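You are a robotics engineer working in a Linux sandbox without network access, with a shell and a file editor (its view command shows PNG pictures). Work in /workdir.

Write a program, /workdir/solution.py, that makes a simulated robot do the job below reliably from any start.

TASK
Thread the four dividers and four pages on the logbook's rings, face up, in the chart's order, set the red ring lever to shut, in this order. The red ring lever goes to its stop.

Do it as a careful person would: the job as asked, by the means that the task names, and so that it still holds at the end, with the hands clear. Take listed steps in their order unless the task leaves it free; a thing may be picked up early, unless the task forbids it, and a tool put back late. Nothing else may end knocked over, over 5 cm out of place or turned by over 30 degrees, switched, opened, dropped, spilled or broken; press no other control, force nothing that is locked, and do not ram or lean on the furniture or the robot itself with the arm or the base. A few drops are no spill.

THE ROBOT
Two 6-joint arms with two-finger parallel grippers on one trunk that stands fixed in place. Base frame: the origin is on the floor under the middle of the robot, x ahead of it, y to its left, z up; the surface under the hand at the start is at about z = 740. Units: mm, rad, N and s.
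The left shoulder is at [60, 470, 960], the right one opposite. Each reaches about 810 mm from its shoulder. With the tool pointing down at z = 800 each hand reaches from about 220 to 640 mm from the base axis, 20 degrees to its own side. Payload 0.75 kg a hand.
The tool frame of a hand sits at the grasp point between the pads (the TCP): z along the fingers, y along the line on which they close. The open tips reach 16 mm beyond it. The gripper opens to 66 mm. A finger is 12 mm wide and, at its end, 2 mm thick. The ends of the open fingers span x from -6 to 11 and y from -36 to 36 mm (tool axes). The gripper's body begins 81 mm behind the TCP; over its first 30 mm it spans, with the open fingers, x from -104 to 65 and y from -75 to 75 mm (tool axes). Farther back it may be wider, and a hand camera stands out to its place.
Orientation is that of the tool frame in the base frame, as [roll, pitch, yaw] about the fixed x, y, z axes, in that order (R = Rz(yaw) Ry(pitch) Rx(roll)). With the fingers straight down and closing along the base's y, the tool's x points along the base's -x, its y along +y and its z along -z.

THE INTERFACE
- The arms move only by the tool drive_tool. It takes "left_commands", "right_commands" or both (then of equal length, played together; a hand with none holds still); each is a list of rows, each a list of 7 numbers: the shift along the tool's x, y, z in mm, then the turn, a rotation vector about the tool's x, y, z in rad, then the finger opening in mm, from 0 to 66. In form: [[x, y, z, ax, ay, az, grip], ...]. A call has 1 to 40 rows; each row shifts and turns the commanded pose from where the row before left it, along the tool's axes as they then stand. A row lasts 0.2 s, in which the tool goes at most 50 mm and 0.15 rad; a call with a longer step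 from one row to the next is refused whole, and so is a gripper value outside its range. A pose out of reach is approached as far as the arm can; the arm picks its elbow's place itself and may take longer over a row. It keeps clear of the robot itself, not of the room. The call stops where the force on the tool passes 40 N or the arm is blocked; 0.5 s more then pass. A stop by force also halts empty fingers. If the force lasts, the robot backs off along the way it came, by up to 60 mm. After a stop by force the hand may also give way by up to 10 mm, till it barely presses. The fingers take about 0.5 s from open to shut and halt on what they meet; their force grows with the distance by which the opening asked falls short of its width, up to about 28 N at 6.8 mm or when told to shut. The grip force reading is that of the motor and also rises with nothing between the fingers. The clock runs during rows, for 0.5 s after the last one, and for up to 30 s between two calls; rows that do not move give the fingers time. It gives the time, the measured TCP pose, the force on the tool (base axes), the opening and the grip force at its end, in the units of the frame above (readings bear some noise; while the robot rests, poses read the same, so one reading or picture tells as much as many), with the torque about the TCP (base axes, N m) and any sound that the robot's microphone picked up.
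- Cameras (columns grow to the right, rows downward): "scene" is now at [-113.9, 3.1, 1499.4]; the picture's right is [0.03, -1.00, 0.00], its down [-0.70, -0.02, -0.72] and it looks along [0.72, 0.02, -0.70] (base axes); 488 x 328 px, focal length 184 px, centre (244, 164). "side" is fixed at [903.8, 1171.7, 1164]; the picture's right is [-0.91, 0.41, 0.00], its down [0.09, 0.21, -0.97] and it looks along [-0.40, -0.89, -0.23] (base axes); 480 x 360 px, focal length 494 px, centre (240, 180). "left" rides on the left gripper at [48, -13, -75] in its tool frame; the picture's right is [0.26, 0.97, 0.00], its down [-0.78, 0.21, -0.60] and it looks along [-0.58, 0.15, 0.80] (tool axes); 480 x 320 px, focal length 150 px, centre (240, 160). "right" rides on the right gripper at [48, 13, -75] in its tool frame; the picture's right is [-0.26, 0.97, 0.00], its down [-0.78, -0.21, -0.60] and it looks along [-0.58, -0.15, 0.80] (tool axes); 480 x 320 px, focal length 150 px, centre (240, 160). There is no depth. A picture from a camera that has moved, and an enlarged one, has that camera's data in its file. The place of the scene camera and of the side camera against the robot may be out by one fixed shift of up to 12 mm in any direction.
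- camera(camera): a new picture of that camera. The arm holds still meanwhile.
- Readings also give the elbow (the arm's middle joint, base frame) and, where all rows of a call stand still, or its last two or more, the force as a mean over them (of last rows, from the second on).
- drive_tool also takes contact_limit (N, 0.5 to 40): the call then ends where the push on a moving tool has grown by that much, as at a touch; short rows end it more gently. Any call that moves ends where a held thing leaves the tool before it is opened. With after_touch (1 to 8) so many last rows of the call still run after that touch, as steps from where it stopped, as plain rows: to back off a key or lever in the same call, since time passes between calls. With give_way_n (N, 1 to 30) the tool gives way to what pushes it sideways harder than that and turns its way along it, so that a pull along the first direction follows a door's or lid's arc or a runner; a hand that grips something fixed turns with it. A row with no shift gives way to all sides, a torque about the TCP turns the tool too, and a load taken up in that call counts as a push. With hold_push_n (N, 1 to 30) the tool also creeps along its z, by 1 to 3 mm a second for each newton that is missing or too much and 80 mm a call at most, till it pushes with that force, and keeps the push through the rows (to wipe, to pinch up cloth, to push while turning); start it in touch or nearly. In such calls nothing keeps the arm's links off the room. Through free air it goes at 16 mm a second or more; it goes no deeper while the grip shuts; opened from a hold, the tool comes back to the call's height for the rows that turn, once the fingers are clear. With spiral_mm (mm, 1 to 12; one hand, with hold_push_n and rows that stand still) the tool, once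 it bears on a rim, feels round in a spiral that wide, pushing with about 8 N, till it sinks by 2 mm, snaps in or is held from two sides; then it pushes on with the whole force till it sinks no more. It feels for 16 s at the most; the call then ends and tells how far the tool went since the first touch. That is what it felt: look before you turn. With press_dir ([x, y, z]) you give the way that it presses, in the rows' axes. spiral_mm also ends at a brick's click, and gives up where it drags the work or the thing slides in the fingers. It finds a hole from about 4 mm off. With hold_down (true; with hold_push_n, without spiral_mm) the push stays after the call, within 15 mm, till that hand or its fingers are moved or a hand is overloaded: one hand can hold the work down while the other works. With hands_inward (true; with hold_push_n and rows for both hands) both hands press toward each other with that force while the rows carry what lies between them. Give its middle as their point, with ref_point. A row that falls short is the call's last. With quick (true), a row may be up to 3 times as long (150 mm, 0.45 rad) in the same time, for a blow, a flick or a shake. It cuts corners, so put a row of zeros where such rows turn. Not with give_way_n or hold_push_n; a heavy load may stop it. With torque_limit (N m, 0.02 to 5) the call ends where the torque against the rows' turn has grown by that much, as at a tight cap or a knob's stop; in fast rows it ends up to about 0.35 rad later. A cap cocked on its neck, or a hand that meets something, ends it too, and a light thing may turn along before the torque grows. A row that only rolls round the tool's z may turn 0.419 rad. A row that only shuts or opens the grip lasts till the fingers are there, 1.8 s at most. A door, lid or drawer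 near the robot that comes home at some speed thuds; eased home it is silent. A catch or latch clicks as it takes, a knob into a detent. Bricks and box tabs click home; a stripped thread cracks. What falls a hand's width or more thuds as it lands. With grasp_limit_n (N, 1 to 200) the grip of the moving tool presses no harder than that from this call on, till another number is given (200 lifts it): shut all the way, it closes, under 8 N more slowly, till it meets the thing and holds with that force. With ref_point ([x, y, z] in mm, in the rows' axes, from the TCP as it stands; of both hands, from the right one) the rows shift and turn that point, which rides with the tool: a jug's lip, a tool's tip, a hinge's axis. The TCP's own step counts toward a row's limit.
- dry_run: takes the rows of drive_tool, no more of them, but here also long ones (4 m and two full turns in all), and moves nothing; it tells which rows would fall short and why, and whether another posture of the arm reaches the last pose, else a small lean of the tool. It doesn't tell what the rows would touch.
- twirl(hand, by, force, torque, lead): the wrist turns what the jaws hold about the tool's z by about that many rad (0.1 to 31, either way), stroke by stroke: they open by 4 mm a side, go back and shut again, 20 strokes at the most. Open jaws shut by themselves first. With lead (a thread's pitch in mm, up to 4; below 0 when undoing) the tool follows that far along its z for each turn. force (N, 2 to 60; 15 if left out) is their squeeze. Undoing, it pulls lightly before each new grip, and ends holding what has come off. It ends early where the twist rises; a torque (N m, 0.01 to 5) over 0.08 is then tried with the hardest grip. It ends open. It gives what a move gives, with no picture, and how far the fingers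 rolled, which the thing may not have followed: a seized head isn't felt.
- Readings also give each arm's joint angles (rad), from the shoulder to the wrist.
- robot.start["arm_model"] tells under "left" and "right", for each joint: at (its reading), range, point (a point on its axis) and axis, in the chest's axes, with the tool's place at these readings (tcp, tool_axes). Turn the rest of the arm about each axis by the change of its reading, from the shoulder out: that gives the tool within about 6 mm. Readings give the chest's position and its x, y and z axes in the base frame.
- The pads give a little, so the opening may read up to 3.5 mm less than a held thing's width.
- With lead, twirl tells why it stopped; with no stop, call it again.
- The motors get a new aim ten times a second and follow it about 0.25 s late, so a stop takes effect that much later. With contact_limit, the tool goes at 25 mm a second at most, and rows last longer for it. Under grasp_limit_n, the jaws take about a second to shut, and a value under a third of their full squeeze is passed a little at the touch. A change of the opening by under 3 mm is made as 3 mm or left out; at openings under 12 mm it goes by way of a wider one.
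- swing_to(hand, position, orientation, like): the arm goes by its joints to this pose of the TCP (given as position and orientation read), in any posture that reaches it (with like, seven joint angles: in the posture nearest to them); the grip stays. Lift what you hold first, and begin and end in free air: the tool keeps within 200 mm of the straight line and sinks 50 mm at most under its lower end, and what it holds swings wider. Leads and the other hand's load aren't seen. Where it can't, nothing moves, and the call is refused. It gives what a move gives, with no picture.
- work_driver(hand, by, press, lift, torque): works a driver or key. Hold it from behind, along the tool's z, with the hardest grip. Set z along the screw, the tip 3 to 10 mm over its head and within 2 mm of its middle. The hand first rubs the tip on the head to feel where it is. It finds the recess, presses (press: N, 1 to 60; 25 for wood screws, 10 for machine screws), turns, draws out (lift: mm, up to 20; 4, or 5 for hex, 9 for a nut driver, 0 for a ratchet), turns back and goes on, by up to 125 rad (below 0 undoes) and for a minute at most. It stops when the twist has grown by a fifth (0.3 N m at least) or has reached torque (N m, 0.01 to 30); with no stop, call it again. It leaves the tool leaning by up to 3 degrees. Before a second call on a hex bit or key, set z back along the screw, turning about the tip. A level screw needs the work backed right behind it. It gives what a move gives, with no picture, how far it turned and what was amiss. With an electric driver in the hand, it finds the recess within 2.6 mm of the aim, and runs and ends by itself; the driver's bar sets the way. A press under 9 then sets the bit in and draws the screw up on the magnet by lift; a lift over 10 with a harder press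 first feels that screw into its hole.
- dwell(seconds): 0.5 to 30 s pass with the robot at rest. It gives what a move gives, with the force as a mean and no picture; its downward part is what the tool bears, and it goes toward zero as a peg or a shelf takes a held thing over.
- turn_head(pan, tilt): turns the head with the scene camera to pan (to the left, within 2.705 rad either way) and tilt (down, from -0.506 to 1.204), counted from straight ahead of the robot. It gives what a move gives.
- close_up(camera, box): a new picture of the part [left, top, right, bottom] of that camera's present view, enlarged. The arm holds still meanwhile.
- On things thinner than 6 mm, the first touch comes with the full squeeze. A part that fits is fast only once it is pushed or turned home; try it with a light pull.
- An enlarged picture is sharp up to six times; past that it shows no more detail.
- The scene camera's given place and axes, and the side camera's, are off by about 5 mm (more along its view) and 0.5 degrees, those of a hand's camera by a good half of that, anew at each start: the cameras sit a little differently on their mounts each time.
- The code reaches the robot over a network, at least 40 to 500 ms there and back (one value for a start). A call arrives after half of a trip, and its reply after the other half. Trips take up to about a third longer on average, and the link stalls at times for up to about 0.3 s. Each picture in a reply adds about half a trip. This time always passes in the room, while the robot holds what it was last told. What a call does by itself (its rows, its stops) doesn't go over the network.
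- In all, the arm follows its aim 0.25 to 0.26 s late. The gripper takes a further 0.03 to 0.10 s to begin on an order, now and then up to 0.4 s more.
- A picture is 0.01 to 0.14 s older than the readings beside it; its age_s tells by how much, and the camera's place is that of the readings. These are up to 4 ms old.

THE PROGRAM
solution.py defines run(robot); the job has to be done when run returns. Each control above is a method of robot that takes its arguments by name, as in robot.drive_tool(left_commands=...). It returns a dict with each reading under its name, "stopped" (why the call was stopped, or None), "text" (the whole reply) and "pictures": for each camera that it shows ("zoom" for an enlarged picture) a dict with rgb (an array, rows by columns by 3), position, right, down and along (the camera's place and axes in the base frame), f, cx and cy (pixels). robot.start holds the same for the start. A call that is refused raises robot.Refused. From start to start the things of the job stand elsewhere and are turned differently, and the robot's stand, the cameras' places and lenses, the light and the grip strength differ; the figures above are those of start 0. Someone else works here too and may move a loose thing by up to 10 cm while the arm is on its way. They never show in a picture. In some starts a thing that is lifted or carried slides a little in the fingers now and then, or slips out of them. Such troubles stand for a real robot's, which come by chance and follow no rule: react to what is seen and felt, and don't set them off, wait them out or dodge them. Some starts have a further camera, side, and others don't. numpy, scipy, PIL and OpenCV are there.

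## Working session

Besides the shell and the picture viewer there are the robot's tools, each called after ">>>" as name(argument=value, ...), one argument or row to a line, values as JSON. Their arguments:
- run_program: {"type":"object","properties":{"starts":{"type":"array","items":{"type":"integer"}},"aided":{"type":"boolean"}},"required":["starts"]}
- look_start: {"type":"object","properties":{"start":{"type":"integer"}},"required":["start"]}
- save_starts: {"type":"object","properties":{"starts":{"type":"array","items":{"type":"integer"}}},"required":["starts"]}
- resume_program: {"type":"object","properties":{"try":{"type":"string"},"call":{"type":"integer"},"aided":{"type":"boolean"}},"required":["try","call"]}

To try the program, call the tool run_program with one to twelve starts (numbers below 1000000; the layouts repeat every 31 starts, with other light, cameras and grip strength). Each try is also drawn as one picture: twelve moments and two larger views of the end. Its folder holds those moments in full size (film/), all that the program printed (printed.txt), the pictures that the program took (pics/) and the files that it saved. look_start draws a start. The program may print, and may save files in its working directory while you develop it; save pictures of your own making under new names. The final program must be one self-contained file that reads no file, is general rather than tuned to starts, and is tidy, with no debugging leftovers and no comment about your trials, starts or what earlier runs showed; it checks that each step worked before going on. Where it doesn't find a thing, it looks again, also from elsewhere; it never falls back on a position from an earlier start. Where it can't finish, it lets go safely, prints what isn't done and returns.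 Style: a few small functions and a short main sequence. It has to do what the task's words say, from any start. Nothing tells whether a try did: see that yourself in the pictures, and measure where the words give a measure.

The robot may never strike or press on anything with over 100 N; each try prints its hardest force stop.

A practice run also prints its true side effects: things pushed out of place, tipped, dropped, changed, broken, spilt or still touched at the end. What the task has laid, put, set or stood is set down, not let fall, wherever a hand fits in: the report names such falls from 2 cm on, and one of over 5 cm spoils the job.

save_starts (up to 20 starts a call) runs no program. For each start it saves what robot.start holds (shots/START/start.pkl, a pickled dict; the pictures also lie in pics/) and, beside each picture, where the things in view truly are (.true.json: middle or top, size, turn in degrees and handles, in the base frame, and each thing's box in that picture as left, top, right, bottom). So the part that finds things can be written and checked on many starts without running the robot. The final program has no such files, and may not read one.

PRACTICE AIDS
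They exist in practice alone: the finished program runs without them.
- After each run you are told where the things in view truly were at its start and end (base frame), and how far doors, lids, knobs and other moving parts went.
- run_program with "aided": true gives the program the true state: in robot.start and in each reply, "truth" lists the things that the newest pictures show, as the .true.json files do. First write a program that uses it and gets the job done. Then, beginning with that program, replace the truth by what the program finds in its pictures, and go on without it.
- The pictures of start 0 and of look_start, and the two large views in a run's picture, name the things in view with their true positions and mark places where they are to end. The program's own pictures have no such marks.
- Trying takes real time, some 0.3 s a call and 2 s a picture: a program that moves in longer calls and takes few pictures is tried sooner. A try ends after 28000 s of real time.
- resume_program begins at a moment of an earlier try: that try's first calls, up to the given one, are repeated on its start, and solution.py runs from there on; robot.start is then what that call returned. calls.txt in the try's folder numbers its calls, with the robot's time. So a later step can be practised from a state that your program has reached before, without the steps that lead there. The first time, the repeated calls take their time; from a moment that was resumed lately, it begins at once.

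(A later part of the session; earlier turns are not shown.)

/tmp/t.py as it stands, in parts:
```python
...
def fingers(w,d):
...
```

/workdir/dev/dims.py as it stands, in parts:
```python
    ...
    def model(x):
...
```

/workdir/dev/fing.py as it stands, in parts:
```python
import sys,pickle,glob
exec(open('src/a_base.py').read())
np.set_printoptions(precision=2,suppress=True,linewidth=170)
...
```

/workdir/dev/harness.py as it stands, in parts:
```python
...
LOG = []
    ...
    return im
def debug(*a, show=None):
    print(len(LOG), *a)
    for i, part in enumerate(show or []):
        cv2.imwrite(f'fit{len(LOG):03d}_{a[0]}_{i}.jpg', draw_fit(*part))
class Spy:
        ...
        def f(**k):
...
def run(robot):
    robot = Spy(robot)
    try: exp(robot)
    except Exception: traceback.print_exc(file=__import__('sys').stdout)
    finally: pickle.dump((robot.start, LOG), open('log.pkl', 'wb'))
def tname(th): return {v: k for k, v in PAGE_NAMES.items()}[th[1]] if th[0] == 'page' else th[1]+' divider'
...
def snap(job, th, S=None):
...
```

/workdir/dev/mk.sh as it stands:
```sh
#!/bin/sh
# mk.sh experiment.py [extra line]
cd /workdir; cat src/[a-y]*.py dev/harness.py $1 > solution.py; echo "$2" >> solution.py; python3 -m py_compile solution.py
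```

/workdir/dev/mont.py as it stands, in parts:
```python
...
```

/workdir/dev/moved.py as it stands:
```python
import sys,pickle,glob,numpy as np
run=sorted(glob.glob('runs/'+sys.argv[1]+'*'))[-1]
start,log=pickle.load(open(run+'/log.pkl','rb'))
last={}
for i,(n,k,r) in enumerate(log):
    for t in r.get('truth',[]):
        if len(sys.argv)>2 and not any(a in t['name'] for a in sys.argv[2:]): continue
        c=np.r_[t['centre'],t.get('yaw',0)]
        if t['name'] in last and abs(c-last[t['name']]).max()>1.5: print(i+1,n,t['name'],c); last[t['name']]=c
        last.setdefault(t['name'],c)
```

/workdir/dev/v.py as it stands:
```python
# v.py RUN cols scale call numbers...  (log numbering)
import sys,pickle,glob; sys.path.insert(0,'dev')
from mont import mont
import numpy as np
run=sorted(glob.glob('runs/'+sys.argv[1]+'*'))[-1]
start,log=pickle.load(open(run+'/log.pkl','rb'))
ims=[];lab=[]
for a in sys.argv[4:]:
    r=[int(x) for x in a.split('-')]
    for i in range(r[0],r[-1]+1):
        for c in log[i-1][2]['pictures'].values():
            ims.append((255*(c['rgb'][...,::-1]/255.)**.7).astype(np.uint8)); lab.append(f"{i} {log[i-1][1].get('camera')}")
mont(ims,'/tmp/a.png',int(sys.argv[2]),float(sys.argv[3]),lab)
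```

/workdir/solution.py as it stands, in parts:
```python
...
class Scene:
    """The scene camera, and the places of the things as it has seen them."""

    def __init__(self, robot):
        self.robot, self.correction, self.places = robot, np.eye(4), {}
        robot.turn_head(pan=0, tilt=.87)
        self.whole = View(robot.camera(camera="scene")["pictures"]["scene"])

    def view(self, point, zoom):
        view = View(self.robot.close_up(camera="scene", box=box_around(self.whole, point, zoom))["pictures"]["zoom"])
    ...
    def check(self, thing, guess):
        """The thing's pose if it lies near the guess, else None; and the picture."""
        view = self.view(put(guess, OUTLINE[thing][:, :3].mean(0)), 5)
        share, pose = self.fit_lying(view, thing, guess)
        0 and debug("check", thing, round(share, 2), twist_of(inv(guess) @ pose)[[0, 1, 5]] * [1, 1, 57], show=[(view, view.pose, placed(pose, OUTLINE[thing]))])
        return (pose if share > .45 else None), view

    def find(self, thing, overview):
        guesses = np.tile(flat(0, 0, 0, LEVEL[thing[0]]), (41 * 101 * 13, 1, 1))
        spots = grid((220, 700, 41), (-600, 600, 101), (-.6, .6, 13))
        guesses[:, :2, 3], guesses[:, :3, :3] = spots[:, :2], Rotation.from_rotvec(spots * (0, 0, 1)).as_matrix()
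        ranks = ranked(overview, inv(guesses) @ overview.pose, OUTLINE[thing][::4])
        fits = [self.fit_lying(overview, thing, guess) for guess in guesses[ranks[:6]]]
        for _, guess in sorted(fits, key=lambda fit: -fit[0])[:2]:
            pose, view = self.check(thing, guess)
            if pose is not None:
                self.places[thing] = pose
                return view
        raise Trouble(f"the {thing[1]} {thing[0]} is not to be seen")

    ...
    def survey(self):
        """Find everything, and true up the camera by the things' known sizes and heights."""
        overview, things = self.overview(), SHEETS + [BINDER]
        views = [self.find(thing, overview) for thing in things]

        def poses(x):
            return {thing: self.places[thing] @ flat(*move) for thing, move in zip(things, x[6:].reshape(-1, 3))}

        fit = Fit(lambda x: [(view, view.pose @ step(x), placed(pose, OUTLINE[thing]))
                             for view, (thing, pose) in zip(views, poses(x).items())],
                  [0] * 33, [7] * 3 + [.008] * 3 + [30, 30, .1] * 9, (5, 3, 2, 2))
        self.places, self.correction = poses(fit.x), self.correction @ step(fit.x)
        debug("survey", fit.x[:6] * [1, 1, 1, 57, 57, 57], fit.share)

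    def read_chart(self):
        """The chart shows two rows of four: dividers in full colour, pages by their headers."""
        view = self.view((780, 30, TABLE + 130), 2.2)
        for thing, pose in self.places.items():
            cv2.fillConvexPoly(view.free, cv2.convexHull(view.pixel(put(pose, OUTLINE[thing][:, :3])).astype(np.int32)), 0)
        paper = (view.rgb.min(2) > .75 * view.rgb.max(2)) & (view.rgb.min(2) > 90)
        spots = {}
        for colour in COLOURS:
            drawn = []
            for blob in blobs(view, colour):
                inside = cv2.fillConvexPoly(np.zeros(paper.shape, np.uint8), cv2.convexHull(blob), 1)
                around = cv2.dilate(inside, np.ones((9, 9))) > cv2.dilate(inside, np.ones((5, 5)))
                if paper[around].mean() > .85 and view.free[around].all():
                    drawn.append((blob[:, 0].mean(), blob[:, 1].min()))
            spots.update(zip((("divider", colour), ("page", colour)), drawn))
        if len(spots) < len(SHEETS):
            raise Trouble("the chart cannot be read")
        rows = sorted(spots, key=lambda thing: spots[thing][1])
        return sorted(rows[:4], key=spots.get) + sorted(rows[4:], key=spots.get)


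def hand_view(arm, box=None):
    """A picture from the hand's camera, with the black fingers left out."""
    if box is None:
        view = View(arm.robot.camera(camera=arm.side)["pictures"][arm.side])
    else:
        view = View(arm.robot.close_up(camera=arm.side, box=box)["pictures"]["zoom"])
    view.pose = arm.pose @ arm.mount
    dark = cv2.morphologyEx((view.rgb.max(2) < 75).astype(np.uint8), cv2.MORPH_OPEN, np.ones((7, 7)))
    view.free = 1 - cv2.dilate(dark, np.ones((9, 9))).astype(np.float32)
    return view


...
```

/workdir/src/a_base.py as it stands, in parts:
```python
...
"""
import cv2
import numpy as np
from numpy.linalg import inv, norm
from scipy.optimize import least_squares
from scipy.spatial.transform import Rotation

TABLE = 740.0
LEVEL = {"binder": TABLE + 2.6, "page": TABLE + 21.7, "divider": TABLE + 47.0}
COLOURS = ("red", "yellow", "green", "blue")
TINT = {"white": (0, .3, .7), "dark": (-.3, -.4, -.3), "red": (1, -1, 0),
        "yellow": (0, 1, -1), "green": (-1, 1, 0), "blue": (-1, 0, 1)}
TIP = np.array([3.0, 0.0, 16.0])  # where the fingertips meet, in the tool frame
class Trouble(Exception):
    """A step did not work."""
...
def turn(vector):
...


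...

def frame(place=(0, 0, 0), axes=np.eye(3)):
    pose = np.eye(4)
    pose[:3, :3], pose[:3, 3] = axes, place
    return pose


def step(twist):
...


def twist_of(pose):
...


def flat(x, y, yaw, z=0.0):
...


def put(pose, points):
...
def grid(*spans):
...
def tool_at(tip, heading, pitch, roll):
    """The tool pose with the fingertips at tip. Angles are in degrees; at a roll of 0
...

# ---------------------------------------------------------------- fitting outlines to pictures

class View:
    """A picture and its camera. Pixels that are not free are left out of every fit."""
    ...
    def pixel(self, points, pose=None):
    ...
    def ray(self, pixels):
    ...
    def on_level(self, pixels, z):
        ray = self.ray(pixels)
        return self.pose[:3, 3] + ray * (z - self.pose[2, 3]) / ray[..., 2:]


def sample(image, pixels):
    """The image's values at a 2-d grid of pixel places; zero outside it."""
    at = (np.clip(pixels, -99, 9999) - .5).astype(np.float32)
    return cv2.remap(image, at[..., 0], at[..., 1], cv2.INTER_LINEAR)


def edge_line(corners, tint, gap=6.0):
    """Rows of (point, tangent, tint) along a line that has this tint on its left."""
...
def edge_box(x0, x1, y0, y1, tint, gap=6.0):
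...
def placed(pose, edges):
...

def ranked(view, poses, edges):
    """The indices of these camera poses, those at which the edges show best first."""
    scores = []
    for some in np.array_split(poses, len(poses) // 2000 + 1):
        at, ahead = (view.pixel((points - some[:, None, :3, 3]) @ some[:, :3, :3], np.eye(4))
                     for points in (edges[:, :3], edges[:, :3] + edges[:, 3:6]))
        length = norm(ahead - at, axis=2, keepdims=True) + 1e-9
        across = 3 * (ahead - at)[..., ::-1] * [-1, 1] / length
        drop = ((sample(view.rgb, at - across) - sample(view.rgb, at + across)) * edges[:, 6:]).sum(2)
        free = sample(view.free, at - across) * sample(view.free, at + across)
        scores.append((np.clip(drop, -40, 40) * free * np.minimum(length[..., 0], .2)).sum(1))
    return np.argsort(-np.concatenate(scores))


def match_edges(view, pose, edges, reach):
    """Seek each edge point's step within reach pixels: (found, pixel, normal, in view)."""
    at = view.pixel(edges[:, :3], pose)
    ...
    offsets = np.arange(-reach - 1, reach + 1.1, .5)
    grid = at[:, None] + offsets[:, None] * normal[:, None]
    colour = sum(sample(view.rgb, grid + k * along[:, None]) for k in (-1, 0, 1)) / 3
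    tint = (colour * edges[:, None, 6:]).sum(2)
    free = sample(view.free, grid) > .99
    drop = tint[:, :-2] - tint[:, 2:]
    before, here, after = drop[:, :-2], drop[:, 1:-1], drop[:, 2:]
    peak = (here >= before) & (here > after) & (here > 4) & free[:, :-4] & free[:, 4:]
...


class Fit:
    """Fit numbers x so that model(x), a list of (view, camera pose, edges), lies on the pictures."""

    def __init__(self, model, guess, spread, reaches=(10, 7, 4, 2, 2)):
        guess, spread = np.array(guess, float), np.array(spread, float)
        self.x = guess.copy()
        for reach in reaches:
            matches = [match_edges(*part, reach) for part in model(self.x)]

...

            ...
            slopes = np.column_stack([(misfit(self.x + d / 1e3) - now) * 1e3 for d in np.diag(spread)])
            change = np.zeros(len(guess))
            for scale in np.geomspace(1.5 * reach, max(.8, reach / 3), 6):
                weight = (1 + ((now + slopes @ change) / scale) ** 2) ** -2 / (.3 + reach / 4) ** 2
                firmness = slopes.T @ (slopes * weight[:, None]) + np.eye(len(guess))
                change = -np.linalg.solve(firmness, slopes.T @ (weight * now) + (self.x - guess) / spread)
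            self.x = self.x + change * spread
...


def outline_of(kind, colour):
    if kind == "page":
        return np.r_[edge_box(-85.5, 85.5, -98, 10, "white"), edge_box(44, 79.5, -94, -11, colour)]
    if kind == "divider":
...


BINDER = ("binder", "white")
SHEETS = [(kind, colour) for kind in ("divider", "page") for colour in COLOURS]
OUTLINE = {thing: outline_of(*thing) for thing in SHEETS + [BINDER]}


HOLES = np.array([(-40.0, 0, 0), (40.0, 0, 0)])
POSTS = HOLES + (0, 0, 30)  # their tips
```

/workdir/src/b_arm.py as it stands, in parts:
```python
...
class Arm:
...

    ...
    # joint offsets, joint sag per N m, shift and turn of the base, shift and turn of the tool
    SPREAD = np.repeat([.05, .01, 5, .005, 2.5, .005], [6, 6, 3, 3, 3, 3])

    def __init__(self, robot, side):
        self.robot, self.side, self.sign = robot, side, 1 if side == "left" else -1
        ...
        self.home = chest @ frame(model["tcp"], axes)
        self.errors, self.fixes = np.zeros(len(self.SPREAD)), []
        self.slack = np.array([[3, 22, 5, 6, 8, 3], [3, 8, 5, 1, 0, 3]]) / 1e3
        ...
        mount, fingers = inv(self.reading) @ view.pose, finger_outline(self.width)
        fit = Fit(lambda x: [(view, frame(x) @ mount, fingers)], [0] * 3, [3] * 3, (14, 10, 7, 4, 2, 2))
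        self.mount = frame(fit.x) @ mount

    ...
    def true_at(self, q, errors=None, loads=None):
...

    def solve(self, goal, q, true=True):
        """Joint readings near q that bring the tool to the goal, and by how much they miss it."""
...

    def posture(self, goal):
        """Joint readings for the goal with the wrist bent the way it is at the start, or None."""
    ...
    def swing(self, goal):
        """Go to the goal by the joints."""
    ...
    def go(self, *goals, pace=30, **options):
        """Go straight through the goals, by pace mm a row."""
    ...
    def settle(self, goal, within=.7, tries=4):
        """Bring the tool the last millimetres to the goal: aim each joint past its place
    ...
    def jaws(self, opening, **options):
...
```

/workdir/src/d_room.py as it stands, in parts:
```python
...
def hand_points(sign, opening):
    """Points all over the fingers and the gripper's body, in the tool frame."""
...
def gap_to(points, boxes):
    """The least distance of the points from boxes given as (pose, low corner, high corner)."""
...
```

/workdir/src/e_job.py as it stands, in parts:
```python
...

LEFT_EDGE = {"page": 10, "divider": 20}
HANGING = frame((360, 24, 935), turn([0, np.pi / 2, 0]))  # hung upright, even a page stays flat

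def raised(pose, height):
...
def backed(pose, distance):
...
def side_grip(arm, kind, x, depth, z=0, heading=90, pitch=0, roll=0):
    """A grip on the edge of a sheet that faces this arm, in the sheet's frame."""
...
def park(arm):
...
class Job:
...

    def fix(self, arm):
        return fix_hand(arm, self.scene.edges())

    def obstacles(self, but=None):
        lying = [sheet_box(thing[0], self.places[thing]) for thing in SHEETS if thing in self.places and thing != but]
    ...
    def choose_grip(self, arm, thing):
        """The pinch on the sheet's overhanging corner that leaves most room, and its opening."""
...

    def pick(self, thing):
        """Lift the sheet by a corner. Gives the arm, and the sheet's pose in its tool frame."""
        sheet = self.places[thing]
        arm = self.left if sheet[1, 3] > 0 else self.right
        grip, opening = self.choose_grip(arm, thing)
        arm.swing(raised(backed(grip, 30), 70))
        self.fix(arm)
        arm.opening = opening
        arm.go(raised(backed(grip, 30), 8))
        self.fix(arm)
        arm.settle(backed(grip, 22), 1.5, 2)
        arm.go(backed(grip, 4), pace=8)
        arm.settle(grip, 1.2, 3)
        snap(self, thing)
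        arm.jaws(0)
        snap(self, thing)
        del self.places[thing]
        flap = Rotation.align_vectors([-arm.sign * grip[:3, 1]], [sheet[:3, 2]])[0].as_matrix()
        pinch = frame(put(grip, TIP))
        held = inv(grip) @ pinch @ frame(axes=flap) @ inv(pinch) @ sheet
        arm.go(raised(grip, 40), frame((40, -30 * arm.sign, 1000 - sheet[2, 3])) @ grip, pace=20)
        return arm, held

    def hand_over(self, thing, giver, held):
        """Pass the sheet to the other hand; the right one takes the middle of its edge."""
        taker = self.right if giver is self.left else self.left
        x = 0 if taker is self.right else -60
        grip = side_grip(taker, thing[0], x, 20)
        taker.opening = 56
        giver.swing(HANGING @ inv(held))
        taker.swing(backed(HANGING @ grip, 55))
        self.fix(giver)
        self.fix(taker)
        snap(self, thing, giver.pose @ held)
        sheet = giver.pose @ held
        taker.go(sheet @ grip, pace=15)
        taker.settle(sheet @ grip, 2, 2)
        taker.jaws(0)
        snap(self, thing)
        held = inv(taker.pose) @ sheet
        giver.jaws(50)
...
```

View /tmp/a.png

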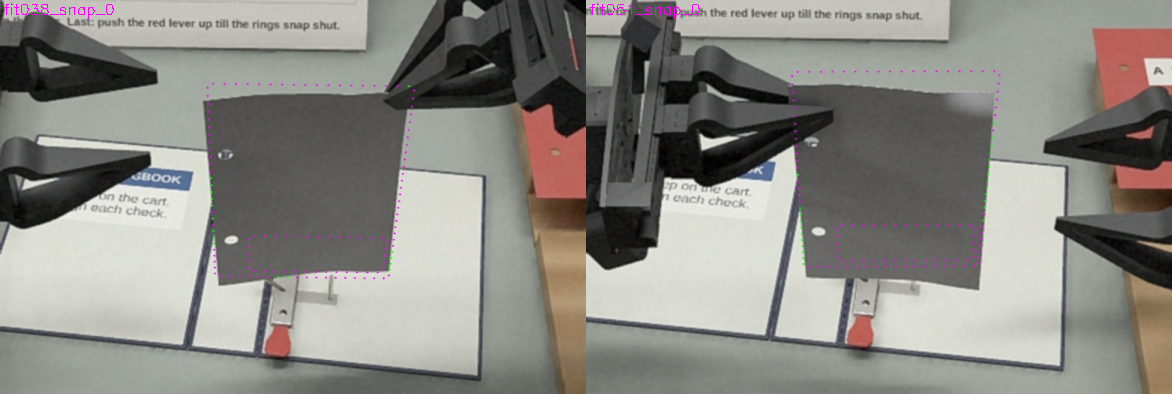

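```bash
cd /workdir && mkdir -p old && cp -r src old/src_ctx2 && python3 - <<'EOF'
import re
a=open('src/a_base.py').read()
a=a.replace("from scipy.optimize import least_squares\n","")
a=a.replace('''TINT = {"white": (0, .3, .7), "dark": (-.3, -.4, -.3), "red": (1, -1, 0),
        "yellow": (0, 1, -1), "green": (-1, 1, 0), "blue": (-1, 0, 1)}''','''TINT = {"white": (0, .3, .7), "dark": (-.3, -.4, -.3), "any": (0, 0, 0), "red": (1, -1, 0),
        "yellow": (0, 1, -1), "green": (-1, 1, 0), "blue": (-1, 0, 1)}''')
a=a.replace('''def ranked(view, poses, edges):''','''def contrast(change, tints):
    return np.where(tints.any(-1), (change * tints).sum(-1), .5 * norm(change, axis=-1))


def ranked(view, poses, edges):''')
a=a.replace("drop = ((sample(view.rgb, at - across) - sample(view.rgb, at + across)) * edges[:, 6:]).sum(2)","drop = contrast(sample(view.rgb, at - across) - sample(view.rgb, at + across), edges[:, 6:])")
a=a.replace('''    grid = at[:, None] + offsets[:, None] * normal[:, None]
    colour = sum(sample(view.rgb, grid + k * along[:, None]) for k in (-1, 0, 1)) / 3
    tint = (colour * edges[:, None, 6:]).sum(2)
    free = sample(view.free, grid) > .99
    drop = tint[:, :-2] - tint[:, 2:]
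''','''    places = at[:, None] + offsets[:, None] * normal[:, None]
    colour = sum(sample(view.rgb, places + k * along[:, None]) for k in (-1, 0, 1)) / 3
    free = sample(view.free, places) > .99
    drop = contrast(colour[:, :-2] - colour[:, 2:], edges[:, None, 6:])
''')
a=a.replace('''    """Fit numbers x so that model(x), a list of (view, camera pose, edges), lies on the pictures."""

    def __init__(self, model, guess, spread, reaches=(10, 7, 4, 2, 2)):
        guess, spread = np.array(guess, float), np.array(spread, float)
        self.x = guess.copy()
''','''    """Fit numbers x, expected within their spread about zero, so that model(x), a list of
    (view, camera pose, edges), lies on the pictures."""

    def __init__(self, model, spread, reaches=(10, 7, 4, 2, 2), start=0):
        spread = np.array(spread, float)
        self.x = np.zeros(len(spread)) + start
''')
a=a.replace("np.zeros(len(guess))","np.zeros(len(spread))").replace("np.eye(len(guess))","np.eye(len(spread))").replace("(self.x - guess) / spread","self.x / spread")
a=a.replace('''

def outline_of(''','''

def seek(view, eye, edges, spread, count=1500):
    """Fit the camera pose eye(x), starting from the best of many guesses."""
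    guesses = np.random.default_rng(0).normal(size=(count, len(spread))) * spread
    best = guesses[ranked(view, np.array([eye(x) for x in guesses]), edges[::2])[:3]]
    fits = [Fit(lambda x: [(view, eye(x), edges)], spread, (10, 8, 5, 3, 2, 2), x) for x in (0, *best)]
    return max(fits, key=lambda fit: fit.hit.sum())


def outline_of(''')
a=a.replace('''        return self.pose[:3, 3] + ray * (z - self.pose[2, 3]) / ray[..., 2:]
''','''        return self.pose[:3, 3] + ray * (z - self.pose[2, 3]) / ray[..., 2:]

    def hide(self, points, margin=4):
        """Leave out the part of the picture that a thing with these points covers."""
        points = points[put(inv(self.pose), points)[:, 2] > 5]
        if len(points) > 2:
            hull = cv2.convexHull(self.pixel(points).astype(np.int32))
            cv2.polylines(cv2.fillConvexPoly(self.free, hull, 0), [hull], True, 0, 2 * margin)
''')
a=a.replace("OUTLINE = {thing: outline_of(*thing) for thing in SHEETS + [BINDER]}\n\n\n","OUTLINE = {thing: outline_of(*thing) for thing in SHEETS + [BINDER]}\nLEFT_EDGE = {\"page\": 10, \"divider\": 20}\n")
open('src/a_base.py','w').write(a)

b=open('src/b_arm.py').read()
b=b.replace('''    SPREAD = np.repeat([.05, .01, 5, .005, 2.5, .005], [6, 6, 3, 3, 3, 3])
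''','''    SPREAD = np.repeat([.05, .01, 5, .005, 2.5, .005], [6, 6, 3, 3, 3, 3])
    DRIFT = np.repeat([.004, 0, 0, 0, .7, .003], [6, 6, 3, 3, 3, 3])
''')
b=b.replace("self.errors, self.fixes = np.zeros(len(self.SPREAD)), []","self.errors, self.doubt = np.zeros(len(self.SPREAD)), np.diag(self.SPREAD ** 2)")
b=b.replace("[0] * 3, [3] * 3, (14","[3] * 3, (14")
b=re.sub(r"    def learn\(self, pose\):.*?\n    def solve","    def solve",b,flags=re.S)
open('src/b_arm.py','w').write(b)
EOF
cat > src/c_see.py <<'EOF'

# ---------------------------------------------------------------- seeing

# hue, its play and the least saturation
HUES = {"red": (4, 13, .4), "yellow": (49, 10, .55), "green": (132, 30, .27), "blue": (217, 25, .3)}


def blobs(view, colour):
    hue, richness, light = cv2.split(cv2.cvtColor(view.rgb / 255, cv2.COLOR_RGB2HSV))
    middle, play, least = HUES[colour]
    mask = (abs((hue - middle + 180) % 360 - 180) < play) & (richness > least) & (light > .15) & (view.free > 0)
    mask = cv2.morphologyEx(mask.astype(np.uint8), cv2.MORPH_CLOSE, np.ones((3, 3)))
    found = cv2.findContours(mask, cv2.RETR_EXTERNAL, cv2.CHAIN_APPROX_NONE)[0]
    return [blob[:, 0] for blob in sorted(found, key=cv2.contourArea, reverse=True) if len(blob) > 15]


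def box_around(view, point, zoom):
    half = view.size / zoom / 2
    middle = np.clip(view.pixel(point), half, view.size - half)
    return np.r_[middle - half, middle + half].tolist()


def apart(first, second):
    """How far a sheet's holes are at one pose from where they are at the other."""
    return norm((put(first, HOLES) - put(second, HOLES))[:, :2], axis=1).max()


class Scene:
    """The scene camera, and the places of the things as it has seen them."""

    def __init__(self, robot):
        self.robot, self.correction, self.places = robot, np.eye(4), {}
        robot.turn_head(pan=0, tilt=.87)
        self.whole = View(robot.camera(camera="scene")["pictures"]["scene"])

    def view(self, point, zoom):
        view = View(self.robot.close_up(camera="scene", box=box_around(self.whole, point, zoom))["pictures"]["zoom"])
        view.pose = view.pose @ self.correction
        return view

    def edges(self):
        return np.concatenate([placed(pose, OUTLINE[thing]) for thing, pose in self.places.items()])

    @staticmethod
    def fit_lying(view, thing, guess):
        fit = Fit(lambda x: [(view, view.pose, placed(guess @ flat(*x), OUTLINE[thing]))],
                  (15, 15, .15), (14, 10, 7, 4, 2, 2))
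        tints = np.unique(OUTLINE[thing][:, 6:], axis=0, return_inverse=True)[1].ravel()
        return (np.bincount(tints, fit.hit) / np.bincount(tints)).min(), guess @ flat(*fit.x)

    def check(self, thing, guess):
        """The thing's pose if it lies near the guess, else None; and the picture."""
        view = self.view(put(guess, OUTLINE[thing][:, :3].mean(0)), 5)
        share, pose = self.fit_lying(view, thing, guess)
        debug("check", thing, round(share, 2), twist_of(inv(guess) @ pose)[[0, 1, 5]] * [1, 1, 57], show=[(view, view.pose, placed(pose, OUTLINE[thing]))])
        return (pose if share > .45 else None), view

    def find(self, thing, overview):
        guesses = np.tile(flat(0, 0, 0, LEVEL[thing[0]]), (41 * 101 * 13, 1, 1))
        spots = grid((220, 700, 41), (-600, 600, 101), (-.6, .6, 13))
        guesses[:, :2, 3], guesses[:, :3, :3] = spots[:, :2], Rotation.from_rotvec(spots * (0, 0, 1)).as_matrix()
        ranks = ranked(overview, inv(guesses) @ overview.pose, OUTLINE[thing][::4])
        fits = [self.fit_lying(overview, thing, guess) for guess in guesses[ranks[:6]]]
        for _, guess in sorted(fits, key=lambda fit: -fit[0])[:2]:
            pose, view = self.check(thing, guess)
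            if pose is not None:
                self.places[thing] = pose
                return view
        raise Trouble(f"the {thing[1]} {thing[0]} is not to be seen")

    def locate(self, thing):
        """Look where the thing is now: where it was, or else anywhere."""
        pose = self.check(thing, self.places[thing])[0] if thing in self.places else None
        if pose is None:
            self.find(thing, self.overview())
        else:
            self.places[thing] = pose
        return self.places[thing]

    def overview(self):
        return self.view((430, 0, TABLE), 1.5)

    def survey(self):
        """Find everything, and true up the camera by the things' known sizes and heights."""
        overview, things = self.overview(), SHEETS + [BINDER]
        views = [self.find(thing, overview) for thing in things]

        def poses(x):
            return {thing: self.places[thing] @ flat(*move) for thing, move in zip(things, x[6:].reshape(-1, 3))}

        fit = Fit(lambda x: [(view, view.pose @ step(x), placed(pose, OUTLINE[thing]))
                             for view, (thing, pose) in zip(views, poses(x).items())],
                  [7] * 3 + [.008] * 3 + [30, 30, .1] * 9, (5, 3, 2, 2))
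        self.places, self.correction = poses(fit.x), self.correction @ step(fit.x)
        debug("survey", fit.x[:6] * [1, 1, 1, 57, 57, 57], fit.share)

    def read_chart(self):
        """The chart shows two rows of four: dividers in full colour, pages by their headers."""
        view = self.view((780, 30, TABLE + 130), 2.2)
        for thing, pose in self.places.items():
            view.hide(put(pose, OUTLINE[thing][:, :3]), 1)
        paper = (view.rgb.min(2) > .75 * view.rgb.max(2)) & (view.rgb.min(2) > 90)
        spots = {}
        for colour in COLOURS:
            drawn = []
            for blob in blobs(view, colour):
                inside = cv2.fillConvexPoly(np.zeros(paper.shape, np.uint8), cv2.convexHull(blob), 1)
                around = cv2.dilate(inside, np.ones((9, 9))) > cv2.dilate(inside, np.ones((5, 5)))
                if paper[around].mean() > .85 and view.free[around].all():
                    drawn.append((blob[:, 0].mean(), blob[:, 1].min()))
            spots.update(zip((("divider", colour), ("page", colour)), drawn))
        if len(spots) < len(SHEETS):
            raise Trouble("the chart cannot be read")
        rows = sorted(spots, key=lambda thing: spots[thing][1])
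        return sorted(rows[:4], key=spots.get) + sorted(rows[4:], key=spots.get)


def hand_view(arm, box=None):
    """A picture from the hand's camera, with the black fingers left out."""
    if box is None:
        view = View(arm.robot.camera(camera=arm.side)["pictures"][arm.side])
    else:
        view = View(arm.robot.close_up(camera=arm.side, box=box)["pictures"]["zoom"])
    view.pose = arm.pose @ arm.mount
    dark = cv2.morphologyEx((view.rgb.max(2) < 75).astype(np.uint8), cv2.MORPH_OPEN, np.ones((7, 7)))
    view.free = 1 - cv2.dilate(dark, np.ones((9, 9))).astype(np.float32)
    return view


def fix_hand(arm, scene, sheet=None):
    """Find where the hand truly is from the things that its camera sees past the held sheet."""
    view, loads = hand_view(arm), arm.loads(arm.q)
    if sheet:
        view.hide(sheet.outline()[:, :3], 10)
    play = np.linalg.cholesky(arm.doubt + np.diag(arm.DRIFT ** 2))
    fit = seek(view, lambda x: arm.true_at(arm.q, arm.errors + play @ x, loads) @ arm.mount,
               scene.edges(), np.ones(len(play)))
    pose = arm.true_at(arm.q, arm.errors + play @ fit.x)  # debug
    debug("fix", arm.side, twist_of(inv(arm.pose) @ pose) * [1, 1, 1, 57, 57, 57], round(norm(fit.x), 1), fit.hit.sum(), fit.seen.sum(), show=[(view, pose @ arm.mount, scene.edges())])
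    if fit.share < .55 or fit.hit.sum() < 50:
        return False
    arm.errors, arm.doubt = arm.errors + play @ fit.x, play @ fit.covariance @ play.T
    return True


class HeldSheet:
    """A sheet pinched by one hand, which has just shut on it where it was at this pose."""

    def __init__(self, thing, arm, pose):
        self.thing, self.arm, self.bend = thing, arm, np.zeros(4)
        held = inv(arm.pose @ frame(TIP)) @ pose
        self.held = frame(axes=swivel(held[:3, 2], (0, -arm.sign, 0))) @ held  # seen from the fingertips
        self.held[1, 3] = 0

    def pose(self, slip=np.zeros(6)):
        return self.arm.pose @ frame(TIP) @ step(slip) @ self.held

    def tool_for(self, pose):
        return pose @ inv(frame(TIP) @ self.held)

    def bent(self, rows, more=0):
        u, v = rows[:, 0] / 85, (rows[:, 1] + 44) / 54
        sag = np.c_[u * u, u * v, v * v, u * u * v] @ (self.bend + more)
        return rows + np.outer(sag, np.arange(rows.shape[1]) == 2)

    def outline(self, x=np.zeros(10)):
        return placed(self.pose(x), self.bent(OUTLINE[self.thing], x[6:]))

    def locate(self, scene):
        """See that it is in the fingers, and how it has slid in them."""
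        view = scene.view(put(self.pose(), (0, -44, 0)), 3)
        rim = self.bent(edge_box(-85.5, 85.5, -98, LEFT_EDGE[self.thing[0]], "any", 4))
        fit = seek(view, lambda x: inv(self.pose(x)) @ view.pose, rim, (5, 5, 7, .07, .12, .07), 3000)
        debug("locate", fit.x * [1, 1, 1, 57, 57, 57], round(fit.share, 2), show=[(view, view.pose, placed(self.pose(fit.x), rim))])
        if fit.share < .4:
            raise Trouble("it is not in the fingers")
        self.held = step(fit.x) @ self.held

    def find_holes(self, scene, watcher):
        """Where the two holes are, as the scene camera and the other hand's camera see them.
        The binder's place is brought up to date as well."""
        binder, kind = scene.places[BINDER], self.thing[0]
        watcher.whole.pose = watcher.pose @ watcher.mount
        views = [scene.view(put(binder, (10, 0, 30)), 6),
                 hand_view(watcher, box_around(watcher.whole, put(binder, (0, 0, 30)), 2))]
        behind = deepcopy(views)
        for view in behind:
            view.hide(self.outline()[:, :3], 8)
        fit = Fit(lambda x: [(view, view.pose @ step(x[3:] * k), placed(binder @ flat(*x[:3]), OUTLINE[BINDER]))
                             for k, view in enumerate(behind)], [5, 5, .05] + [1] * 3 + [.005] * 3, (7, 4, 2, 2))
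        scene.places[BINDER], views[1].pose = binder @ flat(*fit.x[:3]), views[1].pose @ step(fit.x[3:])
        f0 = fit  # debug
        fit = Fit(lambda x: [(view, view.pose, self.outline(x)) for view in views],
                  [5] * 3 + [.08] * 3 + [4 if kind == "page" else .01] * 4, (20, 14, 9, 5, 3, 2))
        self.held, self.bend = step(fit.x) @ self.held, self.bend + fit.x[6:]
        angles = np.linspace(0, -2 * np.pi, 17)
        hole = edge_line(4 * np.c_[np.cos(angles), np.sin(angles)], "any")
        middles = [self.pose() @ frame(middle) for middle in self.bent(HOLES)]
        fits = [Fit(lambda x: [(view, view.pose, placed(middle @ frame(x), hole)) for view in views], [2] * 3, (4, 3, 2))
                for middle in middles]
        debug("sheet", f0.x[:6], round(f0.share, 2), '|', fit.x * np.repeat([1, 57, 1], [3, 3, 4]), round(fit.share, 2), np.ravel([f.x for f in fits]), [int(f.hit.sum()) for f in fits],
              show=[(v, v.pose, np.concatenate([placed(scene.places[BINDER], OUTLINE[BINDER]), self.outline()] + [placed(m @ frame(f.x), hole) for f, m in zip(fits, middles)])) for v in views])
        if fit.share < .45:
            raise Trouble("it is not to be seen above the posts")
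        return np.array([put(middle, fit.x) for middle, fit in zip(middles, fits)])
EOF
python3 - <<'EOF'
a=open('/workdir/src/a_base.py').read()
a=a.replace('import cv2\n','from copy import deepcopy\n\nimport cv2\n')
a=a.replace('''def frame(place''','''def swivel(start, end):
    """The least turn that takes one direction to the other."""
    axis = np.cross(start, end)
    return turn(axis / (norm(axis) + 1e-12) * np.arctan2(norm(axis), np.dot(start, end)))


def frame(place''')
open('/workdir/src/a_base.py','w').write(a)
e=open('/workdir/src/e_job.py').read()
e=e.replace('LEFT_EDGE = {"page": 10, "divider": 20}\n','')
e=e.replace('''    def fix(self, arm):
        return fix_hand(arm, self.scene.edges())

''','')
e=e[:e.index('    def pick(self')]+'''    def pick(self, thing):
        """Lift the sheet by a corner."""
        place = self.scene.locate(thing)
        arm = self.left if place[1, 3] > 0 else self.right
        grip, opening = self.choose_grip(arm, thing)
        arm.swing(raised(backed(grip, 30), 70))
        fix_hand(arm, self.scene)
        arm.opening = opening
        arm.go(raised(backed(grip, 30), 8))
        fix_hand(arm, self.scene)
        arm.settle(backed(grip, 22), 1.5, 2)
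        arm.go(backed(grip, 4), pace=8)
        arm.settle(grip, 1.2, 3)
        snap(self, thing)
        arm.jaws(0)
        snap(self, thing)
        sheet = HeldSheet(thing, arm, self.places.pop(thing))
        arm.go(raised(grip, 40), frame((40, -30 * arm.sign, 1000 - place[2, 3])) @ grip, pace=20)
        return sheet

    def hand_over(self, sheet):
        """Pass the sheet to the other hand; the right one takes the middle of its edge."""
        giver = sheet.arm
        taker = self.right if giver is self.left else self.left
        grip = side_grip(taker, sheet.thing[0], 0 if taker is self.right else -60, 20)
        taker.opening = 56
        giver.swing(sheet.tool_for(HANGING))
        taker.swing(backed(HANGING @ grip, 65))
        fix_hand(giver, self.scene, sheet)
        fix_hand(taker, self.scene, sheet)
        sheet.locate(self.scene)
        snap(self, sheet.thing)
        place = sheet.pose()
        taker.go(backed(place @ grip, 35), place @ grip, pace=15)
        taker.settle(place @ grip, 2, 2)
        taker.jaws(0)
        snap(self, sheet.thing)
        giver.jaws(50)
        giver.go(backed(giver.pose, 60))
        return HeldSheet(sheet.thing, taker, place)

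    def threading_pose(self, sheet):
        """The right hand's pose with the sheet on the posts, as flat as the things beside allow."""
        binder, boxes = self.places[BINDER], self.obstacles()
        points = np.concatenate(hand_points(self.right.sign, 0))
        for pitch in range(10, 50, 2):
            pose = binder @ tool_at((0, 0, 17), 90, pitch, 0) @ frame(-sheet.held[:3, 3])
            poses = pose, frame(-35 * binder[:3, 1]) @ pose
            if all(gap_to(put(pose, points), boxes) > 6 and self.right.posture(pose) is not None for pose in poses):
                debug("pitch", pitch)
                return pose
        raise Trouble("there is no room for the hand beside the binder")

    def watch_posts(self, sheet):
        """Put the left hand's camera where it sees the posts from the side, past its own fingers."""
        binder = self.places[BINDER]
        for distance, slope, heading in ((190, 45, 0), (200, 38, 15), (230, 33, 20), (270, 30, 25), (330, 28, 25)):
            eye = POSTS.mean(0) + distance * np.array([0, np.cos(np.radians(slope)), np.sin(np.radians(slope))])
            pose = binder @ tool_at(eye, heading - 90, slope + 28, -90) @ frame(TIP - self.left.mount[:3, 3])
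            if self.left.posture(pose) is not None:
                debug("watch", distance)
                self.left.opening = 66
                self.left.swing(pose)
                return fix_hand(self.left, self.scene, sheet)
        raise Trouble("the left hand cannot get a view of the posts")

    def thread(self, sheet):
        arm = self.right
        if sheet.thing[0] == "page":
            sheet.held = frame(axes=turn([.28, 0, 0])) @ sheet.held
        low = self.threading_pose(sheet)
        arm.swing(raised(backed(low, 60), 90))
        self.watch_posts(sheet)
        arm.go(raised(low, 50))
        fix_hand(arm, self.scene, sheet)
        for _ in range(14):
            holes = sheet.find_holes(self.scene, self.left)
            off = put(inv(self.places[BINDER]), holes) - POSTS
            aside, height = norm(off[:, :2], axis=1).max(), off[:, 2].max()
            debug("holes", off.ravel())
            if height < -5 and aside < 3.8:
                return
            if 2 < height < 10 and aside < 1.6:
                arm.go(self.aligned(holes, -13), pace=3)
            else:
                goal = self.aligned(holes, 5)
                if norm(goal[:3, 3] - arm.pose[:3, 3]) > 8:
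                    arm.go(self.aligned(holes, max(5, height)), goal, pace=10)
                arm.settle(goal, .8, 3)
        raise Trouble("its holes do not go onto the posts")

    def aligned(self, holes, height):
        """The right hand's pose that brings these holes so high above the tips of the posts."""
        posts = put(self.places[BINDER], POSTS + (0, 0, height))
        turning = swivel(holes[1] - holes[0], posts[1] - posts[0])
        return frame(posts.mean(0), turning) @ frame(-holes.mean(0)) @ self.right.pose

    def lay_down(self, thing):
        """Let the threaded sheet's free edge down on the lower finger, and draw that out."""
        self.right.jaws(66)
        snap(self, thing)
        out = frame(-35 * self.places[BINDER][:3, 1]) @ self.right.pose
        self.right.go(out, pace=6)
        self.right.go(raised(backed(out, 30), 100))

    def is_filed(self, thing):
        binder = self.scene.locate(BINDER)
        self.pile += 2 if thing[0] == "divider" else .8
        pose = self.scene.check(thing, raised(binder, self.pile))[0]
        return pose is not None and apart(pose, binder) < 4
'''
open('/workdir/src/e_job.py','w').write(e)
h=open('/workdir/dev/harness.py').read()
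h=h.replace("""def debug(*a, show=None):
    print(len(LOG), *a)""","""QUIET = set()
DBG = []
def debug(*a, show=None):
    if a[0] in QUIET: return
    DBG.append(' '.join(map(str, (len(LOG),) + a)))""")
h=h.replace("    finally: pickle.dump","    finally: open('dbg.txt', 'w').write('\\n'.join(DBG)+'\\n'); pickle.dump")
h=h.replace("except Exception: traceback.print_exc(file=__import__('sys').stdout)","except Trouble as t: print(len(LOG), 'TROUBLE', t, traceback.extract_tb(t.__traceback__)[2].name)\n    except Exception: traceback.print_exc(-2, file=__import__('sys').stdout)")
open('/workdir/dev/harness.py','w').write(h)
EOF
cat > dev/e10.py <<'EOF'
SNAP = False
N = 3
def exp(robot):
    global SNAP
    QUIET.add('check')
    j = Job(robot)
    QUIET.clear()
    for th in j.scene.read_chart()[:N]:
        SNAP = False
        sheet = j.hand_over(j.pick(th))
        if sheet.arm is j.left: sheet = j.hand_over(sheet)
        SNAP = True
        j.thread(sheet); snap(j, th)
        j.lay_down(th)
        park(j.left); park(j.right)
        ok = j.is_filed(th); print(len(LOG), th, ok)
        if not ok: break
EOF
dev/mk.sh dev/e10.py
```

```text
(no output)
```

>>> run_program(
  starts=[1],
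  aided=true,
)

```text
start 1: the program ran to its end; ended at 288 s after 201 calls; force stops 0; side effects: none; picture: runs/016_start1/film.png
truly, at the start (base frame, mm): blue divider middle [564.0, 289.0, 786.0], turned -91.0 degrees; shut down page middle [380.0, -254.0, 762.0], its own corners [[294.0, -204.0, 761.0], [294.0, -312.0, 762.0], [465.0, -312.0, 762.0], [465.0, -204.0, 762.0]], 100% lying open; green divider middle [547.0, -414.0, 786.0], turned -90.0 degrees; cameras page middle [380.0, 436.0, 762.0], its own corners [[295.0, 486.0, 761.0], [295.0, 378.0, 761.0], [466.0, 378.0, 762.0], [466.0, 486.0, 762.0]], 100% lying open; yellow divider middle [547.0, 438.0, 786.0], turned -87.0 degrees; batteries page middle [380.0, -388.0, 762.0], its own corners [[294.0, -338.0, 761.0], [294.0, -446.0, 761.0], [465.0, -446.0, 762.0], [465.0, -338.0, 762.0]], 100% lying open; red divider middle [568.0, -250.0, 786.0], turned -90.0 degrees; start up page middle [380.0, 302.0, 762.0], its own corners [[295.0, 352.0, 761.0], [295.0, 244.0, 761.0], [466.0, 244.0, 762.0], [466.0, 352.0, 762.0]], 100% lying open; logbook binder middle [458.0, -73.0, 756.0], turned -97.0 degrees; red ring lever middle [380.0, 1.0, 751.0], turned to 45.0 degrees (shut 0.0, open 45.0); logbook ring bow middle [467.0, 4.0, 774.0], turned to 45.0 degrees (shut 0.0, open 45.0); logbook spine middle [470.0, 30.0, 741.0], turned to -0.0 degrees (shut 90.0, open 0.0); logbook front cover middle [482.0, 131.0, 741.0], turned to -0.0 degrees (shut 90.0, open 0.0)
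truly, at the end (base frame, mm): blue divider middle [457.0, -87.0, 744.0], turned -97.0 degrees; shut down page middle [458.0, -81.0, 745.0], its own corners [[378.0, -22.0, 745.0], [366.0, -129.0, 745.0], [536.0, -149.0, 745.0], [548.0, -42.0, 745.0]], 100% lying open; green divider middle [454.0, -87.0, 746.0], turned -98.0 degrees; cameras page middle [380.0, 436.0, 762.0], its own corners [[295.0, 486.0, 761.0], [295.0, 378.0, 761.0], [466.0, 378.0, 762.0], [466.0, 486.0, 762.0]], 100% lying open; yellow divider middle [547.0, 438.0, 786.0], turned -87.0 degrees; batteries page middle [380.0, -388.0, 762.0], its own corners [[294.0, -338.0, 761.0], [294.0, -446.0, 761.0], [465.0, -446.0, 762.0], [465.0, -338.0, 762.0]], 100% lying open; red divider middle [572.0, -248.0, 786.0], turned -69.0 degrees; start up page middle [380.0, 302.0, 762.0], its own corners [[295.0, 352.0, 761.0], [295.0, 244.0, 761.0], [466.0, 244.0, 762.0], [466.0, 352.0, 762.0]], 100% lying open; logbook binder middle [458.0, -73.0, 756.0], turned -97.0 degrees; red ring lever middle [379.0, 1.0, 751.0], turned to 45.0 degrees (shut 0.0, open 45.0)
truly, parts that move: red ring lever turns from 0 (shut) to 45 (open) degrees: 45 at the start, 45 to 45 on the way, 45 at the end; logbook ring bow turns from 0 (shut) to 45 (open) degrees: 45 at the start, 45 to 45 on the way, 45 at the end; logbook spine turns from 90 (shut) to 0 (open) degrees: -0 at the start, -0 to -0 on the way, -0 at the end; logbook front cover turns from 90 (shut) to 0 (open) degrees: -0 at the start, -0 to -0 on the way, -0 at the end; hole punch lever turns from 0 (shut) to 16 (open) degrees: -0 at the start, -0 to -0 on the way, -0 at the end
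66 ('divider', 'blue') True
132 ('page', 'blue') True
201 ('divider', 'green') True
```

```bash
cd /workdir && cut -c1-230 runs/016*/dbg.txt
```

```text
14 survey [-0.3 -5.2 -8.8 -0.1  0.1 -0.1] 0.9643765903307888
16 check ('divider', 'blue') 0.93 [-0. -0.  0.]
16 grip ('divider', 'blue') [ 0.  30.  36.  15.  34.   6.9 13.8]
18 fix left [ 1.3  2.1  2.7 -0.6 -0.4  3.3] 1.1 238 260
20 fix left [-0.7 -1.9 -0.2 -0.   0.1 -0.1] 1.2 135 163
31 fix left [ 1.2 -3.   4.3 -1.1 -0.6  0.5] 2.1 229 238
32 fix right [-15.  -21.1   8.2   5.   -3.5  -0.7] 1.7 287 331
33 locate [-1.2 -0.8  6.4 -0.1 -0.3  0.2] 0.88
39 pitch 26
40 watch 190
42 fix left [-2.3  0.2 -1.1 -0.4 -0.3  0.2] 0.9 141 154
44 fix right [-1.6  1.7 -0.8 -0.2 -0.2 -0.3] 0.5 241 278
46 sheet [ 0.   0.1  0.   0.3 -0.2  0.5] 0.88 | [-1.9 -0.8  0.5  0.3 -0.1  0.4  0.   0.  -0.  -0. ] 0.85 [-1.9 -0.1  0.3 -1.2 -0.2 -0.4] [22, 19]
46 holes [ 0.7 -2.2 44.8  1.4 -2.6 44.3]
52 sheet [-0.   0.  -0.   0.6 -0.3  1. ] 0.85 | [ 0.4  2.1 -1.5  0.2 -0.  -0.1  0.   0.  -0.  -0. ] 0.87 [-0.6 -0.4  0.9 -0.3 -0.5 -0.8] [20, 24]
52 holes [ 0.  -0.5  7.5  0.2 -0.7  6.7]
55 sheet [-0.  -0.  -0.   0.6 -0.4  1. ] 0.86 | [ 0.  -0.5 -0.2 -0.2  0.2  0.1  0.   0.  -0.  -0. ] 0.82 [-0.6 -0.3  1.1 -0.6 -0.5  0.9] [23, 29]
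55 holes [ 0.1  0.3 -8.4  0.1  0.7 -7.5]
57 snap ('divider', 'blue') [458, -80, 783] -97.0 26 w 65.5 0.6
60 snap ('divider', 'blue') [458, -85, 760] -97.0 15 w 65.5 66.1
65 check ('binder', 'white') 0.97 [-0. -0. -0.]
66 check ('divider', 'blue') 0.93 [ 0.7 -2.1  0.2]
67 check ('page', 'blue') 0.95 [-0.7 -3.7 -3.3]
67 grip ('page', 'blue') [ 0.  50.  44.   0.  34.   7.  12.9]
69 fix right [-0.5  2.   0.3 -0.7 -0.2  0.3] 1.1 335 362
71 fix right [-1.   2.1  1.2 -0.3  0.1 -0.2] 0.7 219 249
82 fix right [ 0.  -0.7  1.5 -0.  -0.4 -0.1] 1.0 309 334
83 fix left [-1.9 -1.5 -1.   0.9 -0.3 -0.5] 1.7 152 172
84 locate [ 0.9  2.7 13.3  1.2 -1.1 -1.2] 0.87
93 fix left [ 1.5  1.6  0.5 -0.2 -0.1  0.3] 1.0 175 332
94 fix right [-0.1  2.1 -2.8 -0.4  0.3  0. ] 1.6 267 302
95 locate [ 2.3  0.1  0.  -6.1  0.   1. ] 0.84
100 pitch 20
101 watch 190
103 fix left [-1.  -0.3 -0.7 -0.2 -0.   0.3] 0.6 140 151
105 fix right [ 0.6 -0.6  2.1 -0.   0.1  0. ] 1.3 255 281
107 sheet [ 0.   0.   0.   0.  -0.1  0.7] 0.87 | [ 1.4  3.7 -0.8 -0.7 -0.5  2.   0.9 -3.9 -4.7 -0.5] 0.85 [ 0.   0.2  0.7 -0.   0.1  0.4] [18, 19]
107 holes [-3.5  2.5 49.6 -3.7 -0.6 44. ]
113 sheet [ 0.   0.   0.   0.  -0.4  1.2] 0.84 | [ 0.8  1.1 -0.8  0.1  0.1  0.5 -0.5 -0.1 -0.8  0.3] 0.87 [ 0.9 -0.5  0.3  0.8 -0.5  0.4] [16, 16]
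113 holes [ 1.6 -0.7  7.4  1.6 -0.5  7. ]
118 sheet [ 0.   0.  -0.   0.  -0.4  1.7] 0.85 | [-0.5 -0.4 -0.5  0.   0.  -0.1 -0.   0.1  0.8 -0.1] 0.87 [ 0.6 -0.1  0.2  0.5 -0.3  0. ] [16, 32]
118 holes [-0.5 -0.   3.9 -0.6 -0.2  3.9]
121 sheet [-0.   0.  -0.  -0.  -0.6  1.8] 0.84 | [-0.1  0.2  0.1  0.6  0.  -0.1 -0.1  0.3  0.1  0.1] 0.86 [-0.1 -0.7  1.  -0.3 -0.6  0.9] [27, 30]
121 holes [ 0.7  0.6 -7.5  0.5  0.6 -7.4]
123 snap ('page', 'blue') [[379, -23, 758], [369, -114, 815], [539, -127, 825], [549, -43, 758]] None None w 66.1 1.4
126 snap ('page', 'blue') [[378, -23, 745], [370, -126, 775], [538, -141, 778], [549, -39, 745]] None None w 66.1 65.8
131 check ('binder', 'white') 0.97 [-0. -0. -0.]
132 check ('page', 'blue') 1.0 [-0.3 -0.4  0.2]
133 check ('divider', 'green') 0.93 [ 0.1 -0.  -0. ]
133 grip ('divider', 'green') [ 0.  30.  36.   0.  34.   7.  13.8]
135 fix right [ 1.   1.5 -0.9 -0.3 -0.  -0.4] 1.2 107 149
137 fix right [ 0.5  0.5 -0.2 -0.   0.4  0.1] 1.3 83 106
148 fix right [-1.4  2.3  0.7 -0.2 -0.4  0.4] 1.1 213 287
149 fix left [-0.1  1.1 -0.6  0.1  0.  -0.4] 1.1 135 157
150 locate [-3.1  1.8  7.5  0.3 -0.5  0.3] 0.9
158 fix left [ 0.4  1.6 -0.  -0.1 -0.1  0.4] 1.0 84 241
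159 fix right [-0.3  1.  -0.8 -0.3 -0.1 -0.1] 0.8 268 306
160 locate [-0.5 -2.5 -0.1 -0.2  0.   0. ] 0.87
166 pitch 26
167 watch 190
169 fix left [-0.4  1.5 -0.4 -0.  -0.   0.1] 0.9 165 180
171 fix right [ 0.4  1.   3.4  0.3 -0.2 -0.2] 2.8 206 257
173 sheet [0.  0.  0.  0.2 0.3 1. ] 0.86 | [ 0.1 -0.5 -1.3  0.3  0.3  0.3  0.  -0.  -0.  -0. ] 0.88 [-0.7  0.1  0.9 -0.3 -0.3 -1. ] [22, 21]
173 holes [-1.3  3.2 43.6 -0.9  2.6 41.1]
178 sheet [-0.  -0.  -0.   1.1 -1.  -1.7] 0.76 | [-0.5 -0.7 -0.9 -0.2  0.2 -0.  -0.  -0.  -0.  -0. ] 0.74 [ 0.2  0.1 -0.2  0.2 -0.1  0.1] [18, 8]
178 holes [ 1.3 -1.3  3.9  1.3  0.3  6. ]
183 sheet [ 0.  -0.  -0.   1.1 -1.2 -1.3] 0.76 | [-0.1  1.2  2.2  2.7 -0.2 -0.1  0.   0.  -0.   0. ] 0.65 [ 1.4 -1.   0.5  1.5 -1.   0.8] [16, 13]
183 holes [ 0.4 -0.4  0.3  0.5 -0.3  0.1]
187 sheet [-0.  -0.  -0.   1.1 -1.3 -1. ] 0.77 | [ 0.2 -1.1 -2.2 -2.7  0.1  0.1 -0.  -0.  -0.  -0. ] 0.74 [ 0.1  0.1 -0.   0.1 -0.1 -0. ] [16, 9]
187 holes [-1.5 -0.   7.4 -1.5 -0.2  6.9]
190 sheet [ 0.   0.   0.   1.  -1.5 -0.8] 0.76 | [-0.2 -0.4  0.4 -0.1 -0.1 -0.  -0.  -0.   0.  -0. ] 0.76 [-0.3 -0.3  0.6  0.7  0.6 -0.7] [20, 21]
190 holes [  0.6   0.5  -9.7   1.6   0.7 -11.1]
192 snap ('divider', 'green') [456, -79, 785] -97.0 27 w 66.1 0.6
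195 snap ('divider', 'green') [456, -84, 763] -97.0 16 w 66.1 65.8
200 check ('binder', 'white') 0.95 [-0.3 -0.9 -0.1]
201 check ('divider', 'green') 0.93 [-2.8 -1.7 -0.5]
```

```bash
cd /workdir && python3 dev/moved.py 016 "red div" "shut down" binder | head -20; python3 dev/v.py 016 3 0.9 59 60 122 123 194 195
```

```text
61 drive_tool shut down page [ 377. -258.  762.    0.]
74 drive_tool shut down page [ 379. -256.  762.    0.]
78 drive_tool shut down page [ 385. -250.  763.    0.]
79 drive_tool shut down page [ 368. -265.  904.    0.]
80 drive_tool shut down page [358.  -7. 928.   0.]
81 drive_tool shut down page [356.  -6. 929.   0.]
88 drive_tool shut down page [358.  -5. 929.   0.]
89 drive_tool shut down page [356.  -5. 929.   0.]
91 drive_tool shut down page [349.  -8. 925.   0.]
96 drive_tool shut down page [349. -10. 927.   0.]
99 drive_tool shut down page [346.  -9. 928.   0.]
101 drive_tool shut down page [ 445. -126.  886.    0.]
102 drive_tool shut down page [ 447. -127.  888.    0.]
104 drive_tool shut down page [455. -73. 844.   0.]
108 drive_tool shut down page [456. -73. 808.   0.]
109 drive_tool shut down page [459. -74. 802.   0.]
110 drive_tool shut down page [457. -75. 801.   0.]
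111 drive_tool shut down page [460. -73. 804.   0.]
114 drive_tool shut down page [459. -74. 800.   0.]
115 drive_tool shut down page [456. -72. 800.   0.]
```

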